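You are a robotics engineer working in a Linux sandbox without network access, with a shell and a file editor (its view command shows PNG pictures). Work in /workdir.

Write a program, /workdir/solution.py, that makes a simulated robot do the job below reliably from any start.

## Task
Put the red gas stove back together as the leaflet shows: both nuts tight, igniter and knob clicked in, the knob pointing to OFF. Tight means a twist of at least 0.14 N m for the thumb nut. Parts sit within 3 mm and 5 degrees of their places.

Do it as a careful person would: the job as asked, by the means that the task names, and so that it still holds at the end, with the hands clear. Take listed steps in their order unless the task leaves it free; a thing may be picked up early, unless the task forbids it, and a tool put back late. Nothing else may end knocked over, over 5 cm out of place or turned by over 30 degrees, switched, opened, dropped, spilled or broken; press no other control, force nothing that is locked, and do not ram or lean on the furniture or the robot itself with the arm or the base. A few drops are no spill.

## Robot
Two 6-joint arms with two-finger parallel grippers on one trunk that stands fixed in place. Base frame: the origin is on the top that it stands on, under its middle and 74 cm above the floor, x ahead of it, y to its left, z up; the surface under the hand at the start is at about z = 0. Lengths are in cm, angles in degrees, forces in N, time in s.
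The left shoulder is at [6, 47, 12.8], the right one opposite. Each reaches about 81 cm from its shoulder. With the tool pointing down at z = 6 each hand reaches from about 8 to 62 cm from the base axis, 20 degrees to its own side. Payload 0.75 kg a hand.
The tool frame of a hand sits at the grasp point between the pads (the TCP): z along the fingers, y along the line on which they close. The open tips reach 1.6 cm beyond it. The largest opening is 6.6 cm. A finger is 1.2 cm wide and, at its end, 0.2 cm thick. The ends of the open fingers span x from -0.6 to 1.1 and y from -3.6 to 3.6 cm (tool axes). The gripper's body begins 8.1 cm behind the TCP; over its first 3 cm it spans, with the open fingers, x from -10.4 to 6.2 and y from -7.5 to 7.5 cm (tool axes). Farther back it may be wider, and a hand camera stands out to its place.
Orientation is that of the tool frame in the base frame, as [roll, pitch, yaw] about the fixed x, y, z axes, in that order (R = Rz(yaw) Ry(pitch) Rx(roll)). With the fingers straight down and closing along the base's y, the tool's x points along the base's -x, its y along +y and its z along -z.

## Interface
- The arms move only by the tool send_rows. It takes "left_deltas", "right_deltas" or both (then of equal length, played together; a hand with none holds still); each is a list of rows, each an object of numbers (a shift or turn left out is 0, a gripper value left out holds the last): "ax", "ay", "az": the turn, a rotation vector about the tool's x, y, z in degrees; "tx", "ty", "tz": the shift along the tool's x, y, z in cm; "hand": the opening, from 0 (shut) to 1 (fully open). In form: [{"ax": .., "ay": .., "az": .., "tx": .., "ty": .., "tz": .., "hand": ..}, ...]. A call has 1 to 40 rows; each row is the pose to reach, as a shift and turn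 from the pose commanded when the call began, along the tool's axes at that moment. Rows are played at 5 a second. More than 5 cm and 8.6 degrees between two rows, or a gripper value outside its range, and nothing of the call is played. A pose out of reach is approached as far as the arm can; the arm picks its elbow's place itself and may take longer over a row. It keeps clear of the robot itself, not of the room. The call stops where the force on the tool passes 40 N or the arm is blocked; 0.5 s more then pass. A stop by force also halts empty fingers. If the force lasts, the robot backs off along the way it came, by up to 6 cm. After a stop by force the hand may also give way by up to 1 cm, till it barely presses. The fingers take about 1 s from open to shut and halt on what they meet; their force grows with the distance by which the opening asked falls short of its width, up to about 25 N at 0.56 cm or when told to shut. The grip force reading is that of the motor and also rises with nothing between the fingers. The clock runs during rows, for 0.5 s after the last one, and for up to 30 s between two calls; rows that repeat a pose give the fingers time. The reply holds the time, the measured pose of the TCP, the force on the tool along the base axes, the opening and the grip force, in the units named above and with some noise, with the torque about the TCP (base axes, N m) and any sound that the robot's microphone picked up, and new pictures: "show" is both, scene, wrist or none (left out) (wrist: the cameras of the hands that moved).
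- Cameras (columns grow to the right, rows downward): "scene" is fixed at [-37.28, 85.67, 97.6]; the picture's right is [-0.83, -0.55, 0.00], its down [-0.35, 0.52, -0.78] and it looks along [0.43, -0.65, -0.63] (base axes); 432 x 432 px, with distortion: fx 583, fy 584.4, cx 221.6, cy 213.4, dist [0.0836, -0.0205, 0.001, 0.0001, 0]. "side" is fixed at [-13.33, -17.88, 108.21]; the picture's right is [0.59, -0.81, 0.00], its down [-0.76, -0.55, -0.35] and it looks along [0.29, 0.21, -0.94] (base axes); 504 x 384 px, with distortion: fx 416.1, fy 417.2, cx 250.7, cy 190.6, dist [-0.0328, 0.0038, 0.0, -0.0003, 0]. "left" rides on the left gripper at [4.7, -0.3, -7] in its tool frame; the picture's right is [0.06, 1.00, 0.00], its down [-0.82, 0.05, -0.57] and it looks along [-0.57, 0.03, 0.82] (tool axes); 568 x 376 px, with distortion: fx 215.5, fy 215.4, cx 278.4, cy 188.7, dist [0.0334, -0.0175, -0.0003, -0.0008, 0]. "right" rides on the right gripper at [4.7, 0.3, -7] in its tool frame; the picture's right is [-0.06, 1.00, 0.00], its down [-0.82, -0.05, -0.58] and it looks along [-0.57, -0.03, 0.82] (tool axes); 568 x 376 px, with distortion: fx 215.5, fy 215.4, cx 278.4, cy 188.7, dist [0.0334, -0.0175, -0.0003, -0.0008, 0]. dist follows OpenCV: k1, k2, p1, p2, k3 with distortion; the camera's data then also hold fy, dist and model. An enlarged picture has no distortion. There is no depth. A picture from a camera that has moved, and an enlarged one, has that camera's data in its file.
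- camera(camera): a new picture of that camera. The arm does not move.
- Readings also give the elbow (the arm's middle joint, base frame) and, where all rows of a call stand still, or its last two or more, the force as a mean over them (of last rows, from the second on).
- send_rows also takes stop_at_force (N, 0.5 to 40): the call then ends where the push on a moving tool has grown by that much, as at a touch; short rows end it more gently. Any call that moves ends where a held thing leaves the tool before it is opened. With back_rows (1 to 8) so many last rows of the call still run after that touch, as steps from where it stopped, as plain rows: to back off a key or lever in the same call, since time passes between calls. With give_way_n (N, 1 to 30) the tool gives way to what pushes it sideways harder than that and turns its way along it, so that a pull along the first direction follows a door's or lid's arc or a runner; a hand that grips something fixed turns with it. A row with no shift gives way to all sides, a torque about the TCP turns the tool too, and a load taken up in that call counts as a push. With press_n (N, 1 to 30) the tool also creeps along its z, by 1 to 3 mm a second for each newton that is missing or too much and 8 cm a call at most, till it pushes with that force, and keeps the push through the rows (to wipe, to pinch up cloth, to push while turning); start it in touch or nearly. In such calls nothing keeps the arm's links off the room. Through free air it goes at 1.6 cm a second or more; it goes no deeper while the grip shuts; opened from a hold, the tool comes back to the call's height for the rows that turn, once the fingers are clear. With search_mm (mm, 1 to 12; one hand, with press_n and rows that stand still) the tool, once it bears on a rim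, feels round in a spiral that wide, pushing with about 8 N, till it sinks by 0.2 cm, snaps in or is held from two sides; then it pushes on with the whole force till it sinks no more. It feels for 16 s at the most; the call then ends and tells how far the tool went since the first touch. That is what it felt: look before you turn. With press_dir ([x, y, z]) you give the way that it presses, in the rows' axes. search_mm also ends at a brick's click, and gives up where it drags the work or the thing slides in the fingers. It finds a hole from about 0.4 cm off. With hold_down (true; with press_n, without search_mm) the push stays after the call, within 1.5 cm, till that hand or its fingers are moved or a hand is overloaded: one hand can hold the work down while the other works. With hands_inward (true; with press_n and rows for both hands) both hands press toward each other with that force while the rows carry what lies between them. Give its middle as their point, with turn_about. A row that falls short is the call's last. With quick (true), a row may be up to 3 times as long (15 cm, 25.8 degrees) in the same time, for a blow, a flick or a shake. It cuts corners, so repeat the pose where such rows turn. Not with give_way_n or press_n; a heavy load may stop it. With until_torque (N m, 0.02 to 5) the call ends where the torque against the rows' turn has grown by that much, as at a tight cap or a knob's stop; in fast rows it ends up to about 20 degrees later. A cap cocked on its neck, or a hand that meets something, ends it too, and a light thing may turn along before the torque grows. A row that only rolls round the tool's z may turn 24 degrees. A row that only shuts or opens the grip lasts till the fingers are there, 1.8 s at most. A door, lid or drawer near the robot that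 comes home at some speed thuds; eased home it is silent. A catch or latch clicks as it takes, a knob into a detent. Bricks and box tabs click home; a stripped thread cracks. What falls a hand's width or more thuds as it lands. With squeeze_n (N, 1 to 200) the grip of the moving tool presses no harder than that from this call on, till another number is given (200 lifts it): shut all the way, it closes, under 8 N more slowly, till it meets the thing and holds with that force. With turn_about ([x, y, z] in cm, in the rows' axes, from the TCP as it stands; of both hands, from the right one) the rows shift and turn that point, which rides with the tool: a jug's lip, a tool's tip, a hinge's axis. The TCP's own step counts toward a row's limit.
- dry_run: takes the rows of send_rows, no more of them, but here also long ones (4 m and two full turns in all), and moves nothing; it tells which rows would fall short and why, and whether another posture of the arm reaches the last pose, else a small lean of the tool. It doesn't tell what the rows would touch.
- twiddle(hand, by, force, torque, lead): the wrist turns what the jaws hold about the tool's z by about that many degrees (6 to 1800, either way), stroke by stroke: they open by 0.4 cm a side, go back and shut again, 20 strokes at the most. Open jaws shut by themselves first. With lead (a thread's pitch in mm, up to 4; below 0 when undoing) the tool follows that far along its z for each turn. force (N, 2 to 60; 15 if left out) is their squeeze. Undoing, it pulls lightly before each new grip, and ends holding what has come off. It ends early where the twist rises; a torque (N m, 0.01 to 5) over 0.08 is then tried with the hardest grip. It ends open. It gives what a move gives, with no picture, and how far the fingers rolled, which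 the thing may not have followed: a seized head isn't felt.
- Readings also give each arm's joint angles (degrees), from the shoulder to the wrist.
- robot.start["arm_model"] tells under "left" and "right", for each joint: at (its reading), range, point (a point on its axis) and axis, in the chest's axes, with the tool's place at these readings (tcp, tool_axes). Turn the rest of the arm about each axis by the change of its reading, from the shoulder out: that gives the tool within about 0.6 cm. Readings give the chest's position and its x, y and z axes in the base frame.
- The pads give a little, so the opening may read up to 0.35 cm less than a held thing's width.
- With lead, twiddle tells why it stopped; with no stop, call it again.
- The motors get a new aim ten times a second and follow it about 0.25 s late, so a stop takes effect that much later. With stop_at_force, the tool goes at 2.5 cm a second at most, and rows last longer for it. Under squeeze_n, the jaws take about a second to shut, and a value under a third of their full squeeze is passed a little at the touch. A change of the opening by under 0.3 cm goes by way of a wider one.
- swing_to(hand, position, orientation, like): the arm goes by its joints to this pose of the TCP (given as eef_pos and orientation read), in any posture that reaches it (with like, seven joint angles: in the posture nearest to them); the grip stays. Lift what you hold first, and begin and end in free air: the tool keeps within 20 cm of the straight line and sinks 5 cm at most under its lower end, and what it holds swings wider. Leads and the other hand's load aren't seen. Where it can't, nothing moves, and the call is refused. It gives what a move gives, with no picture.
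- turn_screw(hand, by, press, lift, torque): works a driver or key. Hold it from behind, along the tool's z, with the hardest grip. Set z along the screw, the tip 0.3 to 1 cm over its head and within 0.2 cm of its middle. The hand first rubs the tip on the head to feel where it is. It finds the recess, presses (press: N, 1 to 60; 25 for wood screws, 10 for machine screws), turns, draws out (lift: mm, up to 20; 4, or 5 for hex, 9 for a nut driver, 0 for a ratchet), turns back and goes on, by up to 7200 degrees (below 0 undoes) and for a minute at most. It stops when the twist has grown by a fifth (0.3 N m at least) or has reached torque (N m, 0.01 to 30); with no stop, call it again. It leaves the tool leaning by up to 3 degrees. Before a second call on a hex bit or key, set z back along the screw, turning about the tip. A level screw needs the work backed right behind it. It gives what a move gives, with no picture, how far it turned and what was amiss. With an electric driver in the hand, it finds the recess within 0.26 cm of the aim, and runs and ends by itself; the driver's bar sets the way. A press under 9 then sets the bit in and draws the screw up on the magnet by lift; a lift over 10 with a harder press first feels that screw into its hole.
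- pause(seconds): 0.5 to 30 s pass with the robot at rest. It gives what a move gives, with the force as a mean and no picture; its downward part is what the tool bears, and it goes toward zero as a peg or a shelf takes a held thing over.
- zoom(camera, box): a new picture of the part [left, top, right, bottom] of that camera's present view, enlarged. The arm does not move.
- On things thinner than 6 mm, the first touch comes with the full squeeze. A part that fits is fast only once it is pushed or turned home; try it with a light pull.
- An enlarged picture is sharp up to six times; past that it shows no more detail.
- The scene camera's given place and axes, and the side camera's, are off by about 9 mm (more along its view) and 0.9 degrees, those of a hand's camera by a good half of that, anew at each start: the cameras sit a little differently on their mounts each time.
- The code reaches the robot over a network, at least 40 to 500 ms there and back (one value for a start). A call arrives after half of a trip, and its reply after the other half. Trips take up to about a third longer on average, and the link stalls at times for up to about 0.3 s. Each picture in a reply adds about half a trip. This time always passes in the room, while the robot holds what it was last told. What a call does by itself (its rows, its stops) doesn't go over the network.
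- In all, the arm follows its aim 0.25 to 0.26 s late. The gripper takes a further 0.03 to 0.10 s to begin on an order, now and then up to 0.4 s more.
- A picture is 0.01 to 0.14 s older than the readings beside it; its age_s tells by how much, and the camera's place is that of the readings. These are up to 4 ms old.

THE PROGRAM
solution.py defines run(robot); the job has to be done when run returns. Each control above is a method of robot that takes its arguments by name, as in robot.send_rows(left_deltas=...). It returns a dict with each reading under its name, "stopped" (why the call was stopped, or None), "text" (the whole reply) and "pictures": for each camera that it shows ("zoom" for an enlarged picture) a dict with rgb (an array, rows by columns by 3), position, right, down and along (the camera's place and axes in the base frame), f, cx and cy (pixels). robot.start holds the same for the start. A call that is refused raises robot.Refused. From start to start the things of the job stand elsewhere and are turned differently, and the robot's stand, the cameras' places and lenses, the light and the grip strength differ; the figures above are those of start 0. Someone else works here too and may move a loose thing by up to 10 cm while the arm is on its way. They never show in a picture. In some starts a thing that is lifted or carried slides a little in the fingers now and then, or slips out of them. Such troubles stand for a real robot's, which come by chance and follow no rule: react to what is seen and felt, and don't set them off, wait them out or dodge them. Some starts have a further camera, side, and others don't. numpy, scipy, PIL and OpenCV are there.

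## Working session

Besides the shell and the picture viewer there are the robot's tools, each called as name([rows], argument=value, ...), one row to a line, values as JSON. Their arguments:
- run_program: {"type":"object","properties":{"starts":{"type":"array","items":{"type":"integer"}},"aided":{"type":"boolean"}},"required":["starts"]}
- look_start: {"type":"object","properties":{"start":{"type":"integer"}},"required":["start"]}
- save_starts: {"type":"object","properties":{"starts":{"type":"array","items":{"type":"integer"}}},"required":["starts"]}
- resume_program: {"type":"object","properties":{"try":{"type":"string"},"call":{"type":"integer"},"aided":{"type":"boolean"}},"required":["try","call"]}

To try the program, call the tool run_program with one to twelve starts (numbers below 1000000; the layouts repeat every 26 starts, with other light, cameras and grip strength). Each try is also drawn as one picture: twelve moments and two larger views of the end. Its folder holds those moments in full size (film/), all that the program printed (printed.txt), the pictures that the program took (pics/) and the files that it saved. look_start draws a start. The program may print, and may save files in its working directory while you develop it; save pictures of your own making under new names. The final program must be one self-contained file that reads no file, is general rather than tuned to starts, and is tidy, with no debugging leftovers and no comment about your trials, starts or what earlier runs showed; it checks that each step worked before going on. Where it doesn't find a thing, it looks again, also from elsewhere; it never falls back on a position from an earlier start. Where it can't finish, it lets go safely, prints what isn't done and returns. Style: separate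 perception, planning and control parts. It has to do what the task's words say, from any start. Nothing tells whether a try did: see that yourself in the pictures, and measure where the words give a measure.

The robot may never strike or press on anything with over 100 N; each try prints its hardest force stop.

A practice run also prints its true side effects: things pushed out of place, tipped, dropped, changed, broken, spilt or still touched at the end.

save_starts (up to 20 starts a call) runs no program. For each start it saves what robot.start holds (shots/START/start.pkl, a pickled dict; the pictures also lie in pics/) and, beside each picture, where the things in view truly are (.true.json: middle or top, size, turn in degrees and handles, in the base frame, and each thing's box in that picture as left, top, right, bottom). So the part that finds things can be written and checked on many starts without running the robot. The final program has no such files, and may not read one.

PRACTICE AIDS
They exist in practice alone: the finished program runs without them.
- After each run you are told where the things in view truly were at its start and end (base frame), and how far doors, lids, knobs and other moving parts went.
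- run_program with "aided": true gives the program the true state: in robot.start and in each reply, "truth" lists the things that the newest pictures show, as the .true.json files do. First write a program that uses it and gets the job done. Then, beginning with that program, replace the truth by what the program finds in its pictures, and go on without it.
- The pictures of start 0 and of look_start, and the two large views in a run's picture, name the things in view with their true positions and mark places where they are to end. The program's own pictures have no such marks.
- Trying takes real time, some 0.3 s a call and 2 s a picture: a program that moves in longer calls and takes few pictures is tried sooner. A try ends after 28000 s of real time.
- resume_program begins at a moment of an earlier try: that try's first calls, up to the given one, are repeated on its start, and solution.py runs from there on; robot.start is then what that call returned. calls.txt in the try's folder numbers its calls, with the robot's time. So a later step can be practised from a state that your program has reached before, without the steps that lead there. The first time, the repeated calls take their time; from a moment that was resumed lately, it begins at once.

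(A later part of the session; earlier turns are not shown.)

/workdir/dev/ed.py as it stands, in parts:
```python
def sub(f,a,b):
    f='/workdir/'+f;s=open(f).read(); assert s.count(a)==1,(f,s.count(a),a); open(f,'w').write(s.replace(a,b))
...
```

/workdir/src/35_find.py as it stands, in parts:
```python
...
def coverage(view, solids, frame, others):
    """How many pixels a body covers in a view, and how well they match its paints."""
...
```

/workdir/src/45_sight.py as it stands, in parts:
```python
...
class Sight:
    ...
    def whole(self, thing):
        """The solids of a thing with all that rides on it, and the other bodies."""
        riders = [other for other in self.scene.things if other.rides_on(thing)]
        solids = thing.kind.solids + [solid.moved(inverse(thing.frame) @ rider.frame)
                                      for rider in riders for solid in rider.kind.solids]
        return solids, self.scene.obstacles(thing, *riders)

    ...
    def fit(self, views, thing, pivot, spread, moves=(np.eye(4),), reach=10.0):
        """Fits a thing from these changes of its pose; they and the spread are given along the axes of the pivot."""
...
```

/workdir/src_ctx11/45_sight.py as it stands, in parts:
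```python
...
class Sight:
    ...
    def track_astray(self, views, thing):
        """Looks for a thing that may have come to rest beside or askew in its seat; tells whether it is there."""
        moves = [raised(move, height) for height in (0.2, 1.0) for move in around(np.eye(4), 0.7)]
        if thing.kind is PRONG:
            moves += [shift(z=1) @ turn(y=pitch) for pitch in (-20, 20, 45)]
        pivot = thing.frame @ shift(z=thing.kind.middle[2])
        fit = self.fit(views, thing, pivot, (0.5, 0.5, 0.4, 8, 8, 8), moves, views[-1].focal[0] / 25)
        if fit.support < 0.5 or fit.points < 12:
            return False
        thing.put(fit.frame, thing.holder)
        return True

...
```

```bash
cd /workdir; cat src/35_find.py src/40_calibration.py src/45_sight.py
```

```text
# ======================================================================================
# Perception: finding things by their colours
# ======================================================================================

# For each paint its tone less the table's, and how far that varies.
TONES = {
    'table': ((-0.1, 0.0, 0.0), (0.5, 0.07, 0.07)), 'red': ((-0.85, 1.3, 0.4), (0.6, 0.3, 0.25)),
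    'steel': ((0.0, 0.23, 0.19), (0.4, 0.08, 0.09)), 'cast': ((-0.4, 0.21, 0.17), (0.45, 0.08, 0.09)),
    'floor': ((-0.95, 0.44, 0.43), (0.35, 0.17, 0.15)), 'black': ((-1.25, 0.25, 0.23), (0.42, 0.15, 0.2)),
    'wood': ((-0.4, 0.46, 0.77), (0.4, 0.09, 0.2)), 'white': ((0.1, 0.23, 0.17), (0.5, 0.15, 0.1)),
}


def table_tone(pictures):
    """The tone of the table top: the bluest wide surface in these pictures."""
    tones = np.concatenate([tone(picture['rgb'][:180:4, ::4].astype(float)).reshape(-1, 3) for picture in pictures])
    blueness = -tones[:, 1:].sum(1)
    return np.median(tones[np.abs(blueness - np.percentile(blueness, 88)) < 0.05], axis=0)


def paint_shares(view, pixels):
    """How well each paint matches at these pixels, from 0 to 1."""
    column, row = np.moveaxis(np.clip(np.rint(pixels), 0, view.size - 1).astype(int), -1, 0)
    tones = tone(view.smooth[row, column]) - view.table
    shares = np.full((*tones.shape[:-1], len(PAINTS)), 0.5, np.float32)
    for name, (mean, spread) in TONES.items():
        likeness = 1.6 * np.exp(-0.5 * (((tones - mean) / spread) ** 2).sum(-1))
        shares[..., PAINT_NAMES.index(name)] = np.minimum(likeness, 1)
    yellowness = tones[..., 2] - 1.2 * np.maximum(tones[..., 1], 0.3)
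    shares[..., BRASS] = shares[..., POLISHED] = np.clip((yellowness - 0.25) / 0.3, 0, 1)
    return shares


def pixel_grid(low, high, step):
    return np.stack(np.meshgrid(*(np.arange(a, b, step) for a, b in zip(low, high))), -1)


class Chart:
    """What paint the views show over a level grid, at any height, where nothing known is in the way."""

    def __init__(self, views, known, middle, half, step):
        self.step, self.layers, self.sources = step, {}, []
        self.cells = pixel_grid(np.subtract(middle, half), np.add(middle, half), step)
        for view in views:
            pixels = pixel_grid((1.5, 1.5), view.size + 2, 4)
            depth, _, _, owner = cast_rays([*view.fingers, *known], view.frame[:3, 3], view.rays(pixels).reshape(-1, 3))
            hidden = np.where(owner >= 0, depth, np.inf).reshape(pixels.shape[:2]).astype(np.float32)
            if view.shares is None:
                view.shares = (255 * paint_shares(view, pixel_grid((0, 0), view.size, 1))).astype(np.uint8)
            self.sources.append((view, view.shares, cv2.erode(hidden, np.ones((3, 3)))))

    def layer(self, height):
        if height not in self.layers:
            points = np.dstack([self.cells, np.full(self.cells.shape[:2], height)])
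            total = np.full((*points.shape[:2], 1), 1e-12, np.float32)
            sums = total * np.r_[0.6, np.full(len(PAINTS) - 1, 0.15)].astype(np.float32)
            for view, shares, hidden in self.sources:
                pixels = view.project(points)
                seen = np.nonzero(view.holds(pixels, 1))
                column, row = np.rint(pixels[seen]).astype(int).T
                span = np.linalg.norm(points[seen] - view.frame[:3, 3], axis=1)
                free = hidden[row // 4, column // 4] > span + 3
                weight = (free * ((view.frame[2, 3] - height) / span ** 3) ** 2)[:, None]
                total[seen] += weight
                sums[seen] += weight / 255 * shares[row, column]
            self.layers[height] = np.ascontiguousarray(np.moveaxis(sums / total, 2, 0))
        return self.layers[height]

    def mean(self, points, paints):
        """For each cell, how well these points match their paints when their origin lies on it."""
        rows, columns = self.cells.shape[:2]
        total = np.zeros((rows, columns), np.float32)
        for (x, y), z, paint in zip(np.rint(points[:, :2] / self.step).astype(int), points[:, 2], paints):
            if abs(x) < columns and abs(y) < rows:
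                part = self.layer(float(np.rint(z / 0.8) * 0.8))[paint]
                total[max(-y, 0):rows - max(y, 0), max(-x, 0):columns - max(x, 0)] += (
                    part[max(y, 0):rows + min(y, 0), max(x, 0):columns + min(x, 0)])
        return total / len(points)

    def candidates(self, solids, rest, yaws, period, count, grounds=('table',)):
        """The poses at which a body that rests like this, with these paints round it, matches best."""
        skin = apply(rest, np.concatenate([solid.skin(1.0) for solid in solids]))
        low, high = skin.min(0)[:2], skin.max(0)[:2]
        step = np.sqrt(np.prod(high - low)) / 11
        gap = 0.6 + 0.25 * min(np.ptp(skin[:, 2]), 6)
        flat = pixel_grid(low - gap - 2 * step, high + gap + 2 * step, step)
        ground, eye = np.c_[flat.reshape(-1, 2), np.full(flat.size // 2, skin[:, 2].min())], 1e4 * UP
        rays = unit(ground - eye)
        depth, paint, _, owner = cast_rays([(solids, rest)], eye, rays)
        tops = eye + depth[:, None] * rays
        inside = np.flatnonzero((owner == 0) & (tops[:, 2] < 10))
        away = step * cv2.distanceTransform((owner < 0).reshape(flat.shape[:2]).astype(np.uint8), cv2.DIST_L2, 5)
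        outside = np.flatnonzero((away > gap) & (away < gap + 1.5 * step))
        outside = outside[::len(outside) // 40 + 1]

        def score(spin):
            setting = sum(self.mean(apply(spin, ground[outside]), np.full(len(outside), PAINT_NAMES.index(name)))
                          for name in grounds)
            return self.mean(apply(spin, tops[inside]), paint[inside]) * np.minimum(setting, 1) ** 2

        scores, found = np.array([score(turn(z=yaw)) for yaw in yaws]), []
        for _ in range(count):
            best = np.unravel_index(scores.argmax(), scores.shape)
            place = self.cells[best[1:]]
            found.append(shift(*place) @ turn(z=yaws[best[0]]) @ rest)
            near = np.linalg.norm(self.cells - place, axis=2) < max(4 * step, 2.0)
            alike = np.abs(wrap(np.subtract(yaws, yaws[best[0]]), period or 360)) < 35
            scores[alike[:, None, None] & near] = 0
        return found


def coverage(view, solids, frame, others):
    """How many pixels a body covers in a view, and how well they match its paints."""
    corners = view.project(apply(frame, np.concatenate([solid.skin(3.0) for solid in solids])))
    low, high = np.clip([corners.min(0), corners.max(0)], 0, view.size - 1)
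    if (high - low).min() < 2:
        return 0.0, 0.0
    step = max(np.sqrt(np.prod(high - low)) / 30, 1)
    pixels = pixel_grid(low, high, step).reshape(-1, 2)
    _, paint, _, owner = cast_rays([(solids, frame), *view.fingers, *others], view.frame[:3, 3], view.rays(pixels))
    own = np.flatnonzero(owner == 0)
    if len(own) < 4:
        return 0.0, 0.0
    return len(own) * step ** 2, float(paint_shares(view, pixels[own])[np.arange(len(own)), paint[own]].mean())


def verify(views, solids, start, known, reach=6.0):
    """Fits a body that lies on the table in the two views that show most of it; rates it from 0 to 1."""
    views = sorted(views, key=lambda view: -coverage(view, solids, start, known)[0])[:2]
    lying = pose(axes=start[:3, :3].T)
    fit = fit_pose(views, solids, start, (1, 1, 0.1, 0.3, 0.3, 10), known, reach, pivot=lying)
    areas, shares = np.array([coverage(view, solids, fit.frame, known) for view in views]).T
    return fit.support * (areas @ shares) / (areas.sum() + 20), fit.frame


def brass_spot(view, point, radius):
    """The middle of the brass that shows round a point, in pixels."""
    middle, span = view.project(point), radius * view.focal[0] / distance(view.frame[:3, 3], point)
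    pixels = pixel_grid((0, 0), view.size, 4)
    brass = paint_shares(view, pixels)[..., BRASS] + 1e-6
    for reach in (1.6, 1.2, 1.0, 1.0):
        near = np.linalg.norm(pixels - middle, axis=2) < reach * span
        middle = np.average(pixels[near], 0, brass[near]) if near.any() else middle
    return middle


def nut_likeness(view, place):
    """For each way in which a nut may rest, how well its outline and its hole match the brass at this place."""
    def disc(width):
        return cv2.getStructuringElement(cv2.MORPH_ELLIPSE, (width, width))

    eye, middle = view.frame[:3, 3], view.project(place)
    span = 2.3 * view.focal[0] / distance(eye, place)
    pixels = pixel_grid(middle - span, middle + span, span / 30)
    inside, rays = view.holds(pixels), view.rays(pixels).reshape(-1, 3)
    brass = inside * cv2.morphologyEx(paint_shares(view, pixels)[..., BRASS], cv2.MORPH_CLOSE, disc(15))
    light = cv2.GaussianBlur(tone(view.colours(pixels))[..., 0], (0, 0), 1.2)
    dark = cv2.morphologyEx(light, cv2.MORPH_BLACKHAT, disc(13)) * cv2.erode(brass, disc(5))
    likeness = []
    for rest in NUT_RESTS:
        _, paint, _, owner = cast_rays([(NUT.solids, pose(place - apply(rest, KNURL)) @ rest)], eye, rays)
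        paint = np.where(owner == 0, paint, 0).reshape(inside.shape)
        offset = np.subtract(center_of_mass(brass + 1e-9), center_of_mass((paint > 0) * inside + 1e-9))
        paint = np.roll(paint, np.rint(offset).astype(int), (0, 1)) * inside
        common = np.minimum(paint > 0, brass).sum() + 3 * (dark[(paint > 0) & (paint != BRASS)] - 0.2).sum()
        likeness.append(common / (np.maximum(paint > 0, brass).sum() + 1))
    return np.array(likeness)


# ======================================================================================
# Perception: calibrating an arm and its camera
# ======================================================================================

def best_fit(views, solids, starts, spread, others=(), reach=8.0, enough=0.75, **options):
    """The best of the fits from several starts; the first that is good enough ends the search."""
    best = None
    for start in starts:
        fit = fit_pose(views, solids, start, spread, others, reach, **options)
        if best is None or fit.support * np.sqrt(fit.points) > best.support * np.sqrt(best.points):
            best = fit
        if best.support >= enough:
            break
    return best


def around(frame, step):
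    """The frame itself, then eight frames beside it."""
    moves = sorted(itertools.product((0, -step, step), repeat=2), key=np.linalg.norm)
    return [shift(*move) @ frame for move in moves]


def find_fingers(pictures, mount, opening):
    """The camera's pose in the tool's frame, from the fingers' outline in pictures taken at several places."""
    tool = shift(z=50) @ turn(x=180)
    brightest = np.max([picture['rgb'] for picture in pictures], axis=0)
    view = View(dict(pictures[0], rgb=brightest), tool @ mount)
    fit = best_fit([view], finger_solids(opening), around(tool, 0.6), (0.5, 0.5, 0.5, 0.5, 0.5, 0.5),
                   reach=12, enough=1.0)
    return inverse(fit.frame) @ view.frame, fit


def spot_stove(view, guess):
    """Fits the empty stove in a view whose camera may be some degrees off. Its well looks alike from all sides."""
    def merit(fit):
        return fit.support * coverage(view, CASE.solids, fit.frame, [])[1]

    spread = (2, 2, 2, 4, 4, 4)
    best = best_fit([view], CASE.solids, around(guess, 1.2), spread, reach=16, enough=0.6)
    if best.support < 0.55:
        chart = Chart([view], [], guess[:2, 3], (32, 32), 1.0)
        for place in chart.candidates(CASE.solids, np.eye(4), list(range(0, 360, 10)), 360, 3):
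            best = max(best, best_fit([view], CASE.solids, around(place, 1.2), spread, reach=16, enough=0.6), key=merit)
    rival = max((fit_pose([view], CASE.solids, best.frame @ turn(z=yaw), spread) for yaw in (90, 180, 270)), key=merit)
    return rival if merit(rival) > merit(best) + 0.04 else best


def whitener(information, floor):
    """Turns a pose's error into independent errors of unit size."""
    covariance = np.linalg.inv(information) + np.diag(np.repeat(floor, 3) ** 2.0)
    return np.linalg.cholesky(np.linalg.inv(covariance)).T


def calibrate(chain, mount, finger_fit, sightings, stove):
    """Joint offsets, camera mount and stove pose that best explain (joints, stove in camera, fit) sightings."""
    doubt = np.r_[0.5, 0.5, 0.5, 1.5, 1.5, 1.5, np.full(6, np.inf), np.inf, np.inf, 0.1, 0.05, 0.05, np.inf]
    finger_weight = whitener(finger_fit.information, (0.03, 0.05))
    weights = [whitener(fit.information, (0.05, 0.12)) for _, _, fit in sightings]

    def errors(state):
        camera = inverse(from_vector(state[6:12])) @ mount
        placed = stove @ from_vector(state[12:])
        seen = [weight @ to_vector(inverse(chain.forward(joints + state[:6]) @ camera @ sight) @ placed)
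                for (joints, sight, _), weight in zip(sightings, weights)]
        return np.concatenate([state / doubt, finger_weight @ state[6:12], *seen])

    state = least_squares(errors, np.zeros(18), loss='soft_l1', f_scale=2.0).x
    return state[:6], inverse(from_vector(state[6:12])) @ mount, stove @ from_vector(state[12:])


# ======================================================================================
# Perception: keeping the scene up to date
# ======================================================================================

TABLE_TOP = (28, 0), (44, 72)  # middle and half size of where things may be


class Sight:
    """Finds things in views and keeps their poses in step with what the views show."""

    def __init__(self, scene):
        self.scene = scene
        self.refuted = []  # (kind, pose) of what a closer look did not bear out

    def whole(self, thing):
        """The solids of a thing with all that rides on it, and the other bodies."""
        riders = [other for other in self.scene.things if other.rides_on(thing)]
        solids = thing.kind.solids + [solid.moved(inverse(thing.frame) @ rider.frame)
                                      for rider in riders for solid in rider.kind.solids]
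        return solids, self.scene.obstacles(thing, *riders)

    def levels(self, views, thing, middle, half):
        """Yields (chart, height, paints) for the table and, for a small thing once handled, the ledges."""
        yield Chart(views, self.whole(thing)[1], middle, half, 1.0 if thing.kind.size > 30 else 0.5), 0.0, ['table']
        for owner in self.scene.things if thing.grip and thing.kind.size < 10 else ():
            reach = owner.kind.size / 2
            if owner.kind.ledge and (np.abs(owner.middle[:2] - middle) < np.add(half, reach)).all():
                family = [other for other in self.scene.things if other.root is owner.root]
                chart = Chart(views, self.scene.obstacles(thing, *family), owner.middle[:2], (reach, reach), 0.5)
                height, paint = owner.kind.ledge
                yield chart, owner.frame[2, 3] + height, ['floor' if owner.root.kind is CASE else 'table', paint]

    def yaws(self, thing, period):
        """The turns worth trying: the leaflet faces the robot, and the stove, once found, is not turned round."""
        if thing.kind is LEAFLET:
            return -10, 0, 10
        if thing.kind is CASE and thing in self.scene.things:
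            return yaw_of(thing.frame) + np.arange(-40, 41, 10)
        return np.arange(0, period or 1, 10)

    def rivals(self, views, thing, middle, half):
        """(quality, pose) of the likeliest places of a thing on this part of the table, the best first."""
        kind, (solids, others), found = thing.kind, self.whole(thing), []
        rests = [np.eye(4)] if kind.stands else kind.lying
        for (chart, height, paints), rest in itertools.product(self.levels(views, thing, middle, half), rests):
            period = 0 if kind is KNOB else kind.period if kind.stands else 360
            for place in chart.candidates(solids, raised(rest, height), self.yaws(thing, period), period, 4, paints):
                if self.credit(kind, place, others):
                    quality, frame = verify(views, solids, place, others, 16 if kind.size > 30 else 6)
                    frame = slid(place, raised(frame, place[2, 3] - frame[2, 3]))
                    allowance = (1.5 if kind in (NUT, KNOB) else 1.0) * (0.9 if height else 1.0)
                    found.append((quality * allowance * self.credit(kind, frame, others), frame))
        return sorted(found, key=itemgetter(0), reverse=True)

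    def credit(self, kind, frame, others):
        """How credible a place is: not in the air or in something else, and hardly where the thing was missed."""
        middle, foot = apply(frame, kind.middle), apply(frame, kind.skin)[:, 2].min()
        room = min(0.6, 0.8 * (middle[2] - foot))
        if kind.size < 30 and (least_gap(middle[None], others, room) < room
                               or least_gap(np.array([[*middle[:2], foot - 0.1]]), others, 0.1) > 0):
            return 0.0
        return 0.5 ** self.misses(kind, middle)

    def refute(self, thing):
        self.refuted.append((thing.kind, thing.frame))

    def misses(self, kind, middle):
        return sum(other is kind and distance(apply(place, kind.middle), middle) < 1.5 for other, place in self.refuted)

    def search(self, views, thing, middle=TABLE_TOP[0], half=TABLE_TOP[1], least=0.28):
        """Looks for a thing on the table; tells whether it is there."""
        for quality, frame in self.rivals(views, thing, middle, half)[:1]:
            if quality >= least:
                thing.put(frame)
                return True
        return False

    def relocate(self, views, thing, middle, half):
        """Looks for a thing in its holder and on the table; gives what is still missing, it or its holder, or None."""
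        def turns_up(wanted):
            return self.search(views, wanted, middle, np.full(2, half + wanted.kind.size), 0.33)

        root = thing.root
        found = root.kind is not CASE and turns_up(root)
        if not found and (root is not thing or root.kind is CASE):
            found = self.track_root(views[-1], root) or (root.kind is CASE and turns_up(root))
        if not found:
            return root
        return None if thing is root or self.track_astray(views[-2:], thing) or turns_up(thing) else thing

    def fit(self, views, thing, pivot, spread, moves=(np.eye(4),), reach=10.0):
        """Fits a thing from these changes of its pose; they and the spread are given along the axes of the pivot."""
        solids, others = self.whole(thing)
        start = thing.frame
        starts = [pivot @ move @ inverse(pivot) @ start for move in moves]
        if thing.kind is NUT and all(view.enlarged for view in views):
            solids, starts = KNURLED, [frame @ turn(z=angle) for frame in starts for angle in (0, 4, 8)]
        fit = best_fit(views, solids, starts, spread, others, reach, pivot=inverse(start) @ pivot)
        if thing.kind.lookalikes and 0.25 < fit.support < 0.75:
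            starts = [fit.frame @ change for change in thing.kind.lookalikes]
            rival = best_fit(views, solids, starts, spread, others, reach, 0.88, pivot=inverse(start) @ pivot)
            fit = rival if rival.support > fit.support + 0.09 else fit
        if not thing.kind.period:
            fit.frame = fit.frame @ turn(z=-rotation_vector(inverse(start) @ fit.frame)[2])
        return fit

    def track(self, view, thing, across, height, tilt, yaw, least=0.4, step=0.0, reach=10.0):
        """Moves a resting thing to where the view shows it, given these doubts; tells whether it is there."""
        moves, pivot = around(np.eye(4), step)[:9 if step else 1], pose(apply(thing.frame, thing.kind.middle * UP))
        fit = self.fit([view], thing, pivot, (across, across, height, tilt, tilt, yaw), moves, reach)
        if fit.support < least or fit.points < 12:
            return False
        thing.put(fit.frame if thing.kind is CASE else slid(thing.frame, fit.frame), thing.holder)
        return True

    def track_root(self, view, thing):
        """Corrects the pose of a thing that is on the table; tells whether it is there.

        A round thing needs less support than one with straight edges, and so does one that keeps turning up there.
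        """
        if thing.kind is not CASE:
            least = (0.5 if thing.kind.period else 0.36) * 0.8 ** min(self.misses(thing.kind, thing.middle), 2)
            return self.track(view, thing, 0.6, 0.15, 0.3, 8, step=0.6, least=least)
        before = thing.local
        thing.put(levelled(before))
        found = self.track(view, thing, 0.4, 0.2, 0.5, 1, reach=12, step=0.5, least=0.45)
        if not found:
            thing.put(before)
        return found

    def track_rider(self, view, thing):
        """Corrects the pose of a thing that rests on another; tells whether it is there."""
        return self.track(view, thing, 0.1, 0.1, 0.3, 2, reach=4)

    def track_astray(self, views, thing):
        """Looks for a thing that may have come to rest beside or askew in its seat; tells whether it is there."""
        moves = [raised(move, height) for height in (0.2, 1.0) for move in around(np.eye(4), 0.7)]
        if thing.kind is PRONG:
            moves += [shift(z=1) @ turn(y=pitch) for pitch in (-20, 20, 45)]
        pivot = thing.frame @ shift(z=thing.kind.middle[2])
        fit = self.fit(views, thing, pivot, (0.5, 0.5, 0.4, 8, 8, 8), moves, views[-1].focal[0] / 25)
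        shares = [coverage(view, thing.kind.solids, fit.frame, self.whole(thing)[1])[1] for view in views]
        if fit.support < 0.5 or fit.points < 12 or max(shares) < 0.3:
            return False
        thing.put(fit.frame, thing.holder)
        return True

    def track_held(self, view, thing):
        """Corrects the pose of a thing in the hand, where it can slide and turn between the pads.

        A prong lies flat between them and is seen edge on, which shows too little for a wide search.
        """
        pivot = thing.holder.frame @ pose(thing.grip.pad)
        spread = (0.08, 0.02, 0.06, 0.2, 1.5, 0.5) if thing.kind is PRONG else (0.1, 0.06, 0.1, 1.0, 2.0, 2.0)
        fit = self.fit([view], thing, pivot, spread)
        for step, pitch, reach in ((0.3, 8, 16), (0.6, 15, 30)):
            if fit.support < 0.5 and thing.kind is not PRONG:
                moves = [shift(x * step, 0, z * step) for x in (0, -1, 1) for z in (0, 1.4, -1)]
                wide = self.fit([view], thing, pivot, (step, 0.06, step, 1.5, pitch, 2.0), moves, reach)
                fit = wide if wide.support > fit.support + 0.08 else fit
        if fit.support >= 0.3:
            thing.put(fit.frame, thing.holder)
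        return fit.support >= 0.3

    def misfit(self, views, thing):
        """How far, across the lines of sight, and by how many degrees a resting thing is seen to be from its pose."""
        reach = max(view.focal[0] for view in views) / 40 + 4
        fit = self.fit(views, thing, pose(thing.middle), (0.25, 0.25, 0.25, 3, 3, 3), reach=reach)
        if fit.support < 0.4:
            return np.inf, np.inf
        sightlines = unit([thing.middle - view.frame[:3, 3] for view in views])
        offsets = np.cross(apply(fit.frame, thing.kind.middle) - thing.middle, sightlines)
        return np.linalg.norm(offsets, axis=1).max(), angle_between(fit.frame, thing.frame)

    def read_pointer(self, view, knob):
        """Turns the knob's pose by half a turn if its white mark is at the other end."""
        marks = [[(end * x, 0, 2.84) for x in np.linspace(0.5, 1.3, 9)] for end in (1, -1)]
        ahead, behind = view.colours(view.project(apply(knob.frame, marks))).mean((1, 2))
        if behind > ahead:
            knob.local = knob.local @ turn(z=180)

    def read_nut(self, top, side, nut):
        """Finds out where and how a loose nut rests, from enlarged views; tells whether it is there."""
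        rays = [view.rays(brass_spot(view, nut.middle, 1.6)) for view in (top, side)]
        place = crossing([view.frame[:3, 3] for view in (top, side)], rays)
        likeness, rated = nut_likeness(top, place) + nut_likeness(side, place), []
        for number in (0, 1, 2 + likeness[2:].argmax()):
            start = pose(place - apply(NUT_RESTS[number], KNURL)) @ NUT_RESTS[number]
            fit = fit_pose([top, side], NUT.solids, start, (0.3, 0.3, 0.3, 6, 6, 6), self.scene.obstacles(nut),
                           top.focal[0] / 40, inverse(start) @ pose(place))
            rated.append((fit.support + likeness[number], slid(start, fit.frame)))
        quality, frame = max(rated, key=itemgetter(0))
        if quality > 1.55:
            nut.put(raised(frame, max(-apply(frame, NUT.skin)[:, 2].min(), 0)))
        return quality > 1.55
```

```bash
cd /workdir/dev; python3 - <<'E'
from ed import *
sub('src/45_sight.py','''        shares = [coverage(view, thing.kind.solids, fit.frame, self.whole(thing)[1])[1] for view in views]
        if fit.support < 0.5 or fit.points < 12 or max(shares) < 0.3:
''','''        if fit.support < 0.5 or fit.points < 12:
''')
E
cd ..; cat dev/fake.py; cat dev/f1.py; cat exp/harness.py exp/aid.py exp/j2.py; cat exp/watch.py | head -120
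```

```text
from lib import *
class Fake:
    Refused=KeyError
    def __init__(s,run):
        s.number=int(run.split('start')[1]);L=load(run.split('/')[-1]);s.L=L
        s.shots={h:[e for e in L if e['name']=='send_rows' and h+'_deltas' in e['args'] and 'rgb' in (e['r'].get('pictures') or {}).get(h,{}) and e['tag'].startswith('keep')] for h in ('left','right')}
        st=dict(text='',arm_model=ST['arm_model'],pictures={});st['chest position']=[e for e in L if e['r'].get('chest position') is not None][0]['r']['chest position']
        for h in s.shots:
            e=s.shots[h][0];st['pictures'][h]=e['r']['pictures'][h];st.update({k:v for k,v in e['r'].items() if k.startswith(h)})
        s.start=st
def fitter_of(run):
    R=Fake(run);F=Fitter(R)
    def shoot(goal):
        a=F.arm;e=R.shots[a.side].pop(0);a.note(e['r']);F.album.append((a,a.joints.copy(),e['r']['pictures'][a.side]))
    F.shoot=shoot;F.park=lambda a:None;F.R=R
    for a in F.arms: a.swing=lambda j:None
    return F
RUNS=[r for r in sorted(glob.glob('/workdir/runs/02[2-9]_start*')+glob.glob('/workdir/runs/03*_start*')) if os.path.exists(r+'/log.pkl')]
from fake import *
for run in RUNS[int(sys.argv[1])::2]:
    try: F=fitter_of(run)
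    except Exception as e: print(run[-12:],'skip',repr(e));continue
    F.survey();true=[t for t in true_things(F.R.number) if t.kind is CASE][0].frame;out=''
    for a in F.arms:
        F.arm=a;a.mount=find_fingers(F.pictures(),a.mount,FULL_OPENING)[0];guess=true
        for k in range(4):
            F.shoot(None);v=a.look();f=best_fit([v],CASE.solids,around(guess,1.2),(2,2,2,4,4,4),reach=16,enough=.6)
            if f.support<.55: f=spot_stove(v,guess)
            guess=raised(levelled(f.frame),-f.frame[2,3])
            fits=[f]+[fit_pose([v],CASE.solids,f.frame@turn(z=q),(2,2,2,4,4,4),reach=6) for q in (90,180,270)]
            r=[(x.support,coverage(v,CASE.solids,x.frame,[])[1]) for x in fits];o=max(r[1:],key=np.prod)
            out+=' %2.0f/%2.0f>%2.0f/%2.0f%s'%(r[0][0]*100,r[0][1]*100,o[0]*100,o[1]*100,'!' if np.prod(o)>np.prod(r[0])-.05 else ' ')
    print(run[-12:],out,flush=True)


# ---- development harness ----
import pickle, time, base64, zlib
np.set_printoptions(precision=2, suppress=True, linewidth=200)
class Logged:
    def __init__(s, robot):
        s._r = robot; s.start = robot.start; s.Refused = robot.Refused; s.log = []; s.tag = ''; s.n = 0; s.state = {}
    def __getattr__(s, name):
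        def call(**k):
            r = getattr(s._r, name)(**k); s.n += 1
            s.state.update({a: b for a, b in r.items() if a not in ('pictures', 'truth', 'text')})
            slim = {c: {a: b for a, b in p.items() if a != 'rgb' or s.tag.startswith('keep')} for c, p in (r.get('pictures') or {}).items()}
            s.log.append(dict(name=name, tag=s.tag, args=k, r=dict(r, pictures=slim), state=dict(s.state)))
            return r
        return call
    def save(s): pickle.dump(s.log, open('log.pkl', 'wb'))
def down(p, az=0, tilt=0): return pose(p) @ turn(z=az) @ turn(y=180 - tilt)
def dump(name, fit, scale=1):
    for k, t in enumerate(fit.traces):
        im = t.view.rgb.copy(); uv = t.view.project(apply(fit.frame, t.points)); w = t.match(fit.frame, 1.5)[1]
        for p, q in zip(uv, w): cv2.circle(im, tuple(int(round(c * 16)) for c in p), 12, (0, 255, 0) if q > .15 else (255, 0, 255), -1, cv2.LINE_AA, 4)
        cv2.imwrite(f'fit_{name}_{k}.png', im[:, :, ::-1])
NAMES={'red stove case':CASE,'burner body':BODY,'drip plate':PLATE,'flame ring':RING,'burner cap':CAP,'pan prong':PRONG,'igniter':IGNITER,'stove knob':KNOB,'thumb nut':NUT,'prong rack':RACK,'parts board':BOARD,'leaflet':LEAFLET}
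def true_frame(t):
    k=NAMES[t['name']];F=shift(*t['centre'][:2])@turn(z=t['yaw'])
    if k is CASE: return F@shift(-4.7)
    if k is LEAFLET: return F@turn(z=90)@shift(-9.65)
    if k is BOARD: return F@shift(6)
    if k is RACK: return F@turn(z=90)@shift(-1)
    if k is KNOB: return F@turn(z=-90)
    if k is PRONG: return F@turn(z=180)@shift(-2,0,1.2)
    if k is IGNITER: return F@shift(z=.8)
    if k is NUT and t['tilt']>45: return F@NUT.lying[0]
    if k is NUT: return raised(F,t['centre'][2]-.8)
    return F
_run=run
_fi=Fitter.__init__
def fi_(s,r): CUR['F']=s;_fi(s,r)
Fitter.__init__=fi_
_fp=Fitter.find_parts
def fp_(s): _fp(s);check_truth(s,CUR['R']);CUR['R'].tag=''
Fitter.find_parts=fp_
for n in ('look_round','hunt'):
    def mk(old):
        def new(s,*a):
            R=CUR['R'];R.tag='keep_'+old.__name__
            try:
                R.camera(camera='scene');return old(s,*a)
            finally: R.tag=''
        return new
    setattr(Fitter,n,mk(getattr(Fitter,n)))
def run(robot):
    R=Logged(robot);CUR['R']=R;R.tag='keep'
    try: _run(R)
    except Exception as e:
        log(traceback.format_exc());print('FAILED',repr(e))
    finally: finish(R)


# ---- development watch: logs fits, compares with truth ----
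import sys, traceback
LOG=open('dev.txt','w');CUR={};NF=[0];FITS=[]
def log(*a): print('%4d %5.0f'%(CUR['R'].n,CUR['R'].state.get('time_s',0)),*a,file=LOG,flush=True)
def v2s(v): return '['+' '.join('%.2f'%x for x in v[:3])+'|'+' '.join('%.1f'%x for x in v[3:])+']'
def short(t): return t.kind.name.split()[-1]
def keep(name,fit,thing,start,others):
    for k,t in enumerate(fit.traces):
        NF[0]+=1
        im=t.view.rgb.copy(); uv=t.view.project(apply(fit.frame,t.points)); w=t.match(fit.frame,1.5)[1]
        for p,q in zip(uv,w): cv2.circle(im,tuple(int(round(c*16)) for c in p),12,(0,255,0) if q>.15 else (255,0,255),-1,cv2.LINE_AA,4)
        cv2.imwrite(f'fit_{NF[0]:03d}_{name}.jpg',im[:,:,::-1],[1,92])
        keep_view(name,t.view,thing,start,fit.frame,fit.support)
    return NF[0]
def keep_view(name,v,thing,start,frame,support):
    FITS.append(dict(n=NF[0],name=name,call=CUR['R'].n,png=cv2.imencode('.jpg',v.rgb,[1,97])[1],focal=v.focal,centre=v.centre,lens=v.lens,frame=v.frame,table=v.table,truth=true_one(thing),stove=TR.get('stove'),fingers=[(distance(f[0].corners[:4].mean(0),f[2].corners[:4].mean(0))-.17,T) for f,T in v.fingers],start=start,fit=frame,support=support,things=[(o.kind.name,o.frame,o is thing,o.rides_on(thing)) for o in CUR['F'].scene.things]))
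_fit=Sight.fit
def fit_(s,views,thing,*a,**k):
    st=thing.frame;f=_fit(s,views,thing,*a,**k);n=keep(short(thing)+'_held'*isinstance(thing.holder,Arm),f,thing,st,None)
    log('  fit',n,short(thing),'x%d'%len(views) if len(views)>1 else '','%.2f/%d'%(f.support,f.points),v2s(np.r_[f.frame[:3,3]-st[:3,3],rotation_vector(f.frame[:3,:3]@st[:3,:3].T)]),'z %.2f'%(f.frame[2,3]-(thing.root.frame[2,3] if thing.root is not thing else 0)));return f
Sight.fit=fit_
_th=Sight.track_held
def th_(s,view,thing,*a,**k):
    l0=thing.local.copy();ok=_th(s,view,thing,*a,**k);p=apply(inverse(l0),thing.grip.pad)
    log('  held',short(thing),ok,v2s(np.r_[apply(thing.local,p)-thing.grip.pad,rotation_vector(thing.local[:3,:3]@l0[:3,:3].T)]));return ok
Sight.track_held=th_
_rn=Sight.read_nut
def rn_(s,whole,close,nut):
    st=nut.frame;r=_rn(s,whole,close,nut)
    for nm,v in (('nuttop',whole),('nutside',close)):
        NF[0]+=1;keep_view(nm,v,nut,st,nut.frame,0);cv2.imwrite(f'fit_{NF[0]:03d}_{nm}.jpg',v.rgb[:,:,::-1],[1,92])
    log('  read_nut',NF[0],r,'tilt %.0f->%.0f'%(tilt_of(st),tilt_of(nut.frame)),'moved',(nut.middle-apply(st,NUT.middle)).round(2),'turned %.0f'%angle_between(st,nut.frame),'TRUE',true_rel(nut));return r
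Sight.read_nut=rn_
_riv=Sight.rivals
def riv_(s,views,thing,*a,**k):
    r=_riv(s,views,thing,*a,**k);log('  rivals',short(thing),len(views),' '.join('%.2f(%.0f,%.0f,%.1f,y%.0f,t%.0f)'%(q,*f[:3,3],yaw_of(f),tilt_of(f)) for q,f in r[:3]));return r
Sight.rivals=riv_
def watch(cls,name,before=None,after=None):
    old=getattr(cls,name)
    def new(s,*a,**k):
        if before: log(name,before(s,*a,**k))
        r=old(s,*a,**k)
        if after: log('  '+name,after(s,r,*a,**k))
        return r
    setattr(cls,name,new)
def e2s(a,goal,pt): return '[%.2f %.2f %.2f]'%tuple(a.error(goal,pt))
def snd(a): return ' '.join(l for l in a.reply['text'].splitlines() if l.startswith('heard'))
def lean_of(T): return 180-tilt_of(T)
def where(seat): return short(seat.holder) if seat.holder else 'table %s t%.0f'%(seat.frame[:2,3].round(0),tilt_of(seat.frame))
watch(Fitter,'reach_for',lambda s,t,m:f'{short(t)} {m.arm.side} lean {lean_of(m.source@m.grip.tool):.0f} cost {m.cost:.1f} to {where(m.seat)}',lambda s,r,t,m:f'{r}')
watch(Fitter,'lift',None,lambda s,r,t:f'{short(t)} width {s.arm.opening}')
watch(Fitter,'put',lambda s,t,seat:f'{short(t)} {t.holder.side} to {where(seat)}',lambda s,r,t,seat:f'latched={s.arm.latched} lean {lean_of(s.arm.frame):.0f}')
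watch(Fitter,'release',None,lambda s,r,t,seat,*a:f'{short(t)} {r} {v2s(to_vector(inverse(seat.frame)@t.frame))} TRUE {true_rel(t)}')
TR={}
def true_one(t):
    T=[x for e in CUR['R'].log[-4:] for x in e['r'].get('truth') or ()];st=[x for x in T if x['name']=='red stove case']
    if st: TR['stove']=true_frame(st[-1])
    c=[x for x in T if NAMES.get(x['name']) is t.kind]
    if not c or 'stove' not in TR: return None
    mine=apply(inverse(CUR['F'].scene.one(CASE).frame),t.middle);return min(c[::-1],key=lambda x:distance(apply(inverse(TR['stove']),x['centre']),mine))
def true_rel(t):
    x=true_one(t)
    if x is None: return '-'
    S=inverse(CUR['F'].scene.one(CASE).frame)
    return '%s foot %.1f yaw %.0f tilt %s (mine %s y%.0f t%.0f)'%(apply(inverse(TR['stove']),x['centre']).round(1),x['foot_top_z'][0],wrap(x['yaw']-yaw_of(TR['stove'])),x['tilt'],apply(S,t.middle).round(1),yaw_of(S@t.frame),tilt_of(t.frame))
watch(Sight,'misfit',None,lambda s,r,v,t:'%s %.2f %.1f'%(short(t),*r))
watch(Fitter,'empty_hand',lambda s,t:f'{short(t)} TRUE {true_rel(t)}',lambda s,r,t:r)
watch(Fitter,'hunt',lambda s,t:short(t))
TW=[]
_roll=Arm.roll
def roll_(s,angle,*a,**k):
    r=_roll(s,angle,*a,**k)
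    if 'until_torque' in k: TW.append('%.2f%s'%(s.reply[s.side+'_wrist_torque'][2],'!'*r)+('(w%.2f)'%s.opening)*(not s.holds(NUT.grips[0])))
    return r
Arm.roll=roll_
def tw_(*a):
    t=' '.join(TW);TW.clear();return t
watch(Fitter,'screw_down',None,tw_)
_note=Arm.note
def note_(s,r):
    _note(s,r)
    if 'R' in CUR and r.get('stopped') and 'torque grew' not in r['stopped'] or 'heard' in r['text'] or 'out of reach' in r['text']: log('  !!',s.side,r.get('stopped'),extra_text(r)[:200],'w',s.opening,'at',s.frame[:3,3].round(1))
Arm.note=note_
def ti_(s,m): Exception.__init__(s,m);log('TROUBLE',type(s).__name__,m,tw_())
Trouble.__init__=ti_
watch(Fitter,'look_round',lambda s,t:short(t))
watch(Fitter,'calibrate',None,lambda s,r,a,st:f'{a.side} off {a.offsets.round(1)} {v2s(to_vector(r))}')
watch(Arm,'settle',None,lambda s,r,g,p,*a,**k:e2s(s,g,p))
watch(Arm,'land',None,lambda s,r,g,p,*a,**k:e2s(s,g,p)+snd(s))
watch(Arm,'sink',None,lambda s,r,g,p:e2s(s,g,p)+snd(s)+str(s.reply[s.side+'_ft_force']))
watch(Arm,'press',None,lambda s,r,f,p:f'{f} z {apply(s.frame,p)[2]:.2f} {snd(s)}')
_sp=spot_stove
def spot_stove(view,guess):
    f=_sp(view,guess);log('  spot %.2f'%f.support,v2s(to_vector(inverse(guess)@f.frame)));return f
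def extra_text(r): return ' | '.join(l for l in r['text'].splitlines() if not l.startswith(('left_','right_','chest','time_s')) and 'joints allow' not in l)
def finish(R):
    for e in R.log:
        for p in (e['r'].get('pictures') or {}).values():
            if not e['tag'].startswith('keep'): p.pop('rgb',None) if e['r'] is not R.start else None
    R.save();pickle.dump(FITS,open('fits.pkl','wb'))
def check_truth(F,R):
    T={}
    for r in [R.start]+[e['r'] for e in R.log]:
        for t in r.get('truth') or (): T[(t['name'],round(t['centre'][0]),round(t['centre'][1]))]=t
    T=[(NAMES[t['name']],true_frame(t)) for t in T.values() if t['name'] in NAMES]
    st=[f for k,f in T if k is CASE]
    if not st: return
    fix=F.scene.one(CASE).frame@inverse(st[0]);txt='stove '+v2s(to_vector(inverse(st[0])@F.scene.one(CASE).frame))
    for t in F.scene.things:
        if t.holder is None and t.kind is not CASE:
            c=[fix@f for k,f in T if k is t.kind]
            if not c: continue
            f=min(c,key=lambda f:distance(f[:2,3],t.frame[:2,3]));d=distance(f[:2,3],t.frame[:2,3]);a=wrap(yaw_of(f)-yaw_of(t.frame),t.kind.period or 1e-3)
            txt+=f' {short(t)} {d:.1f}/{a:.0f}'
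            if d>2.5 or abs(a)>15 and t.kind is not KNOB: txt+='!!';print('WRONG',short(t))
    log(txt)
```

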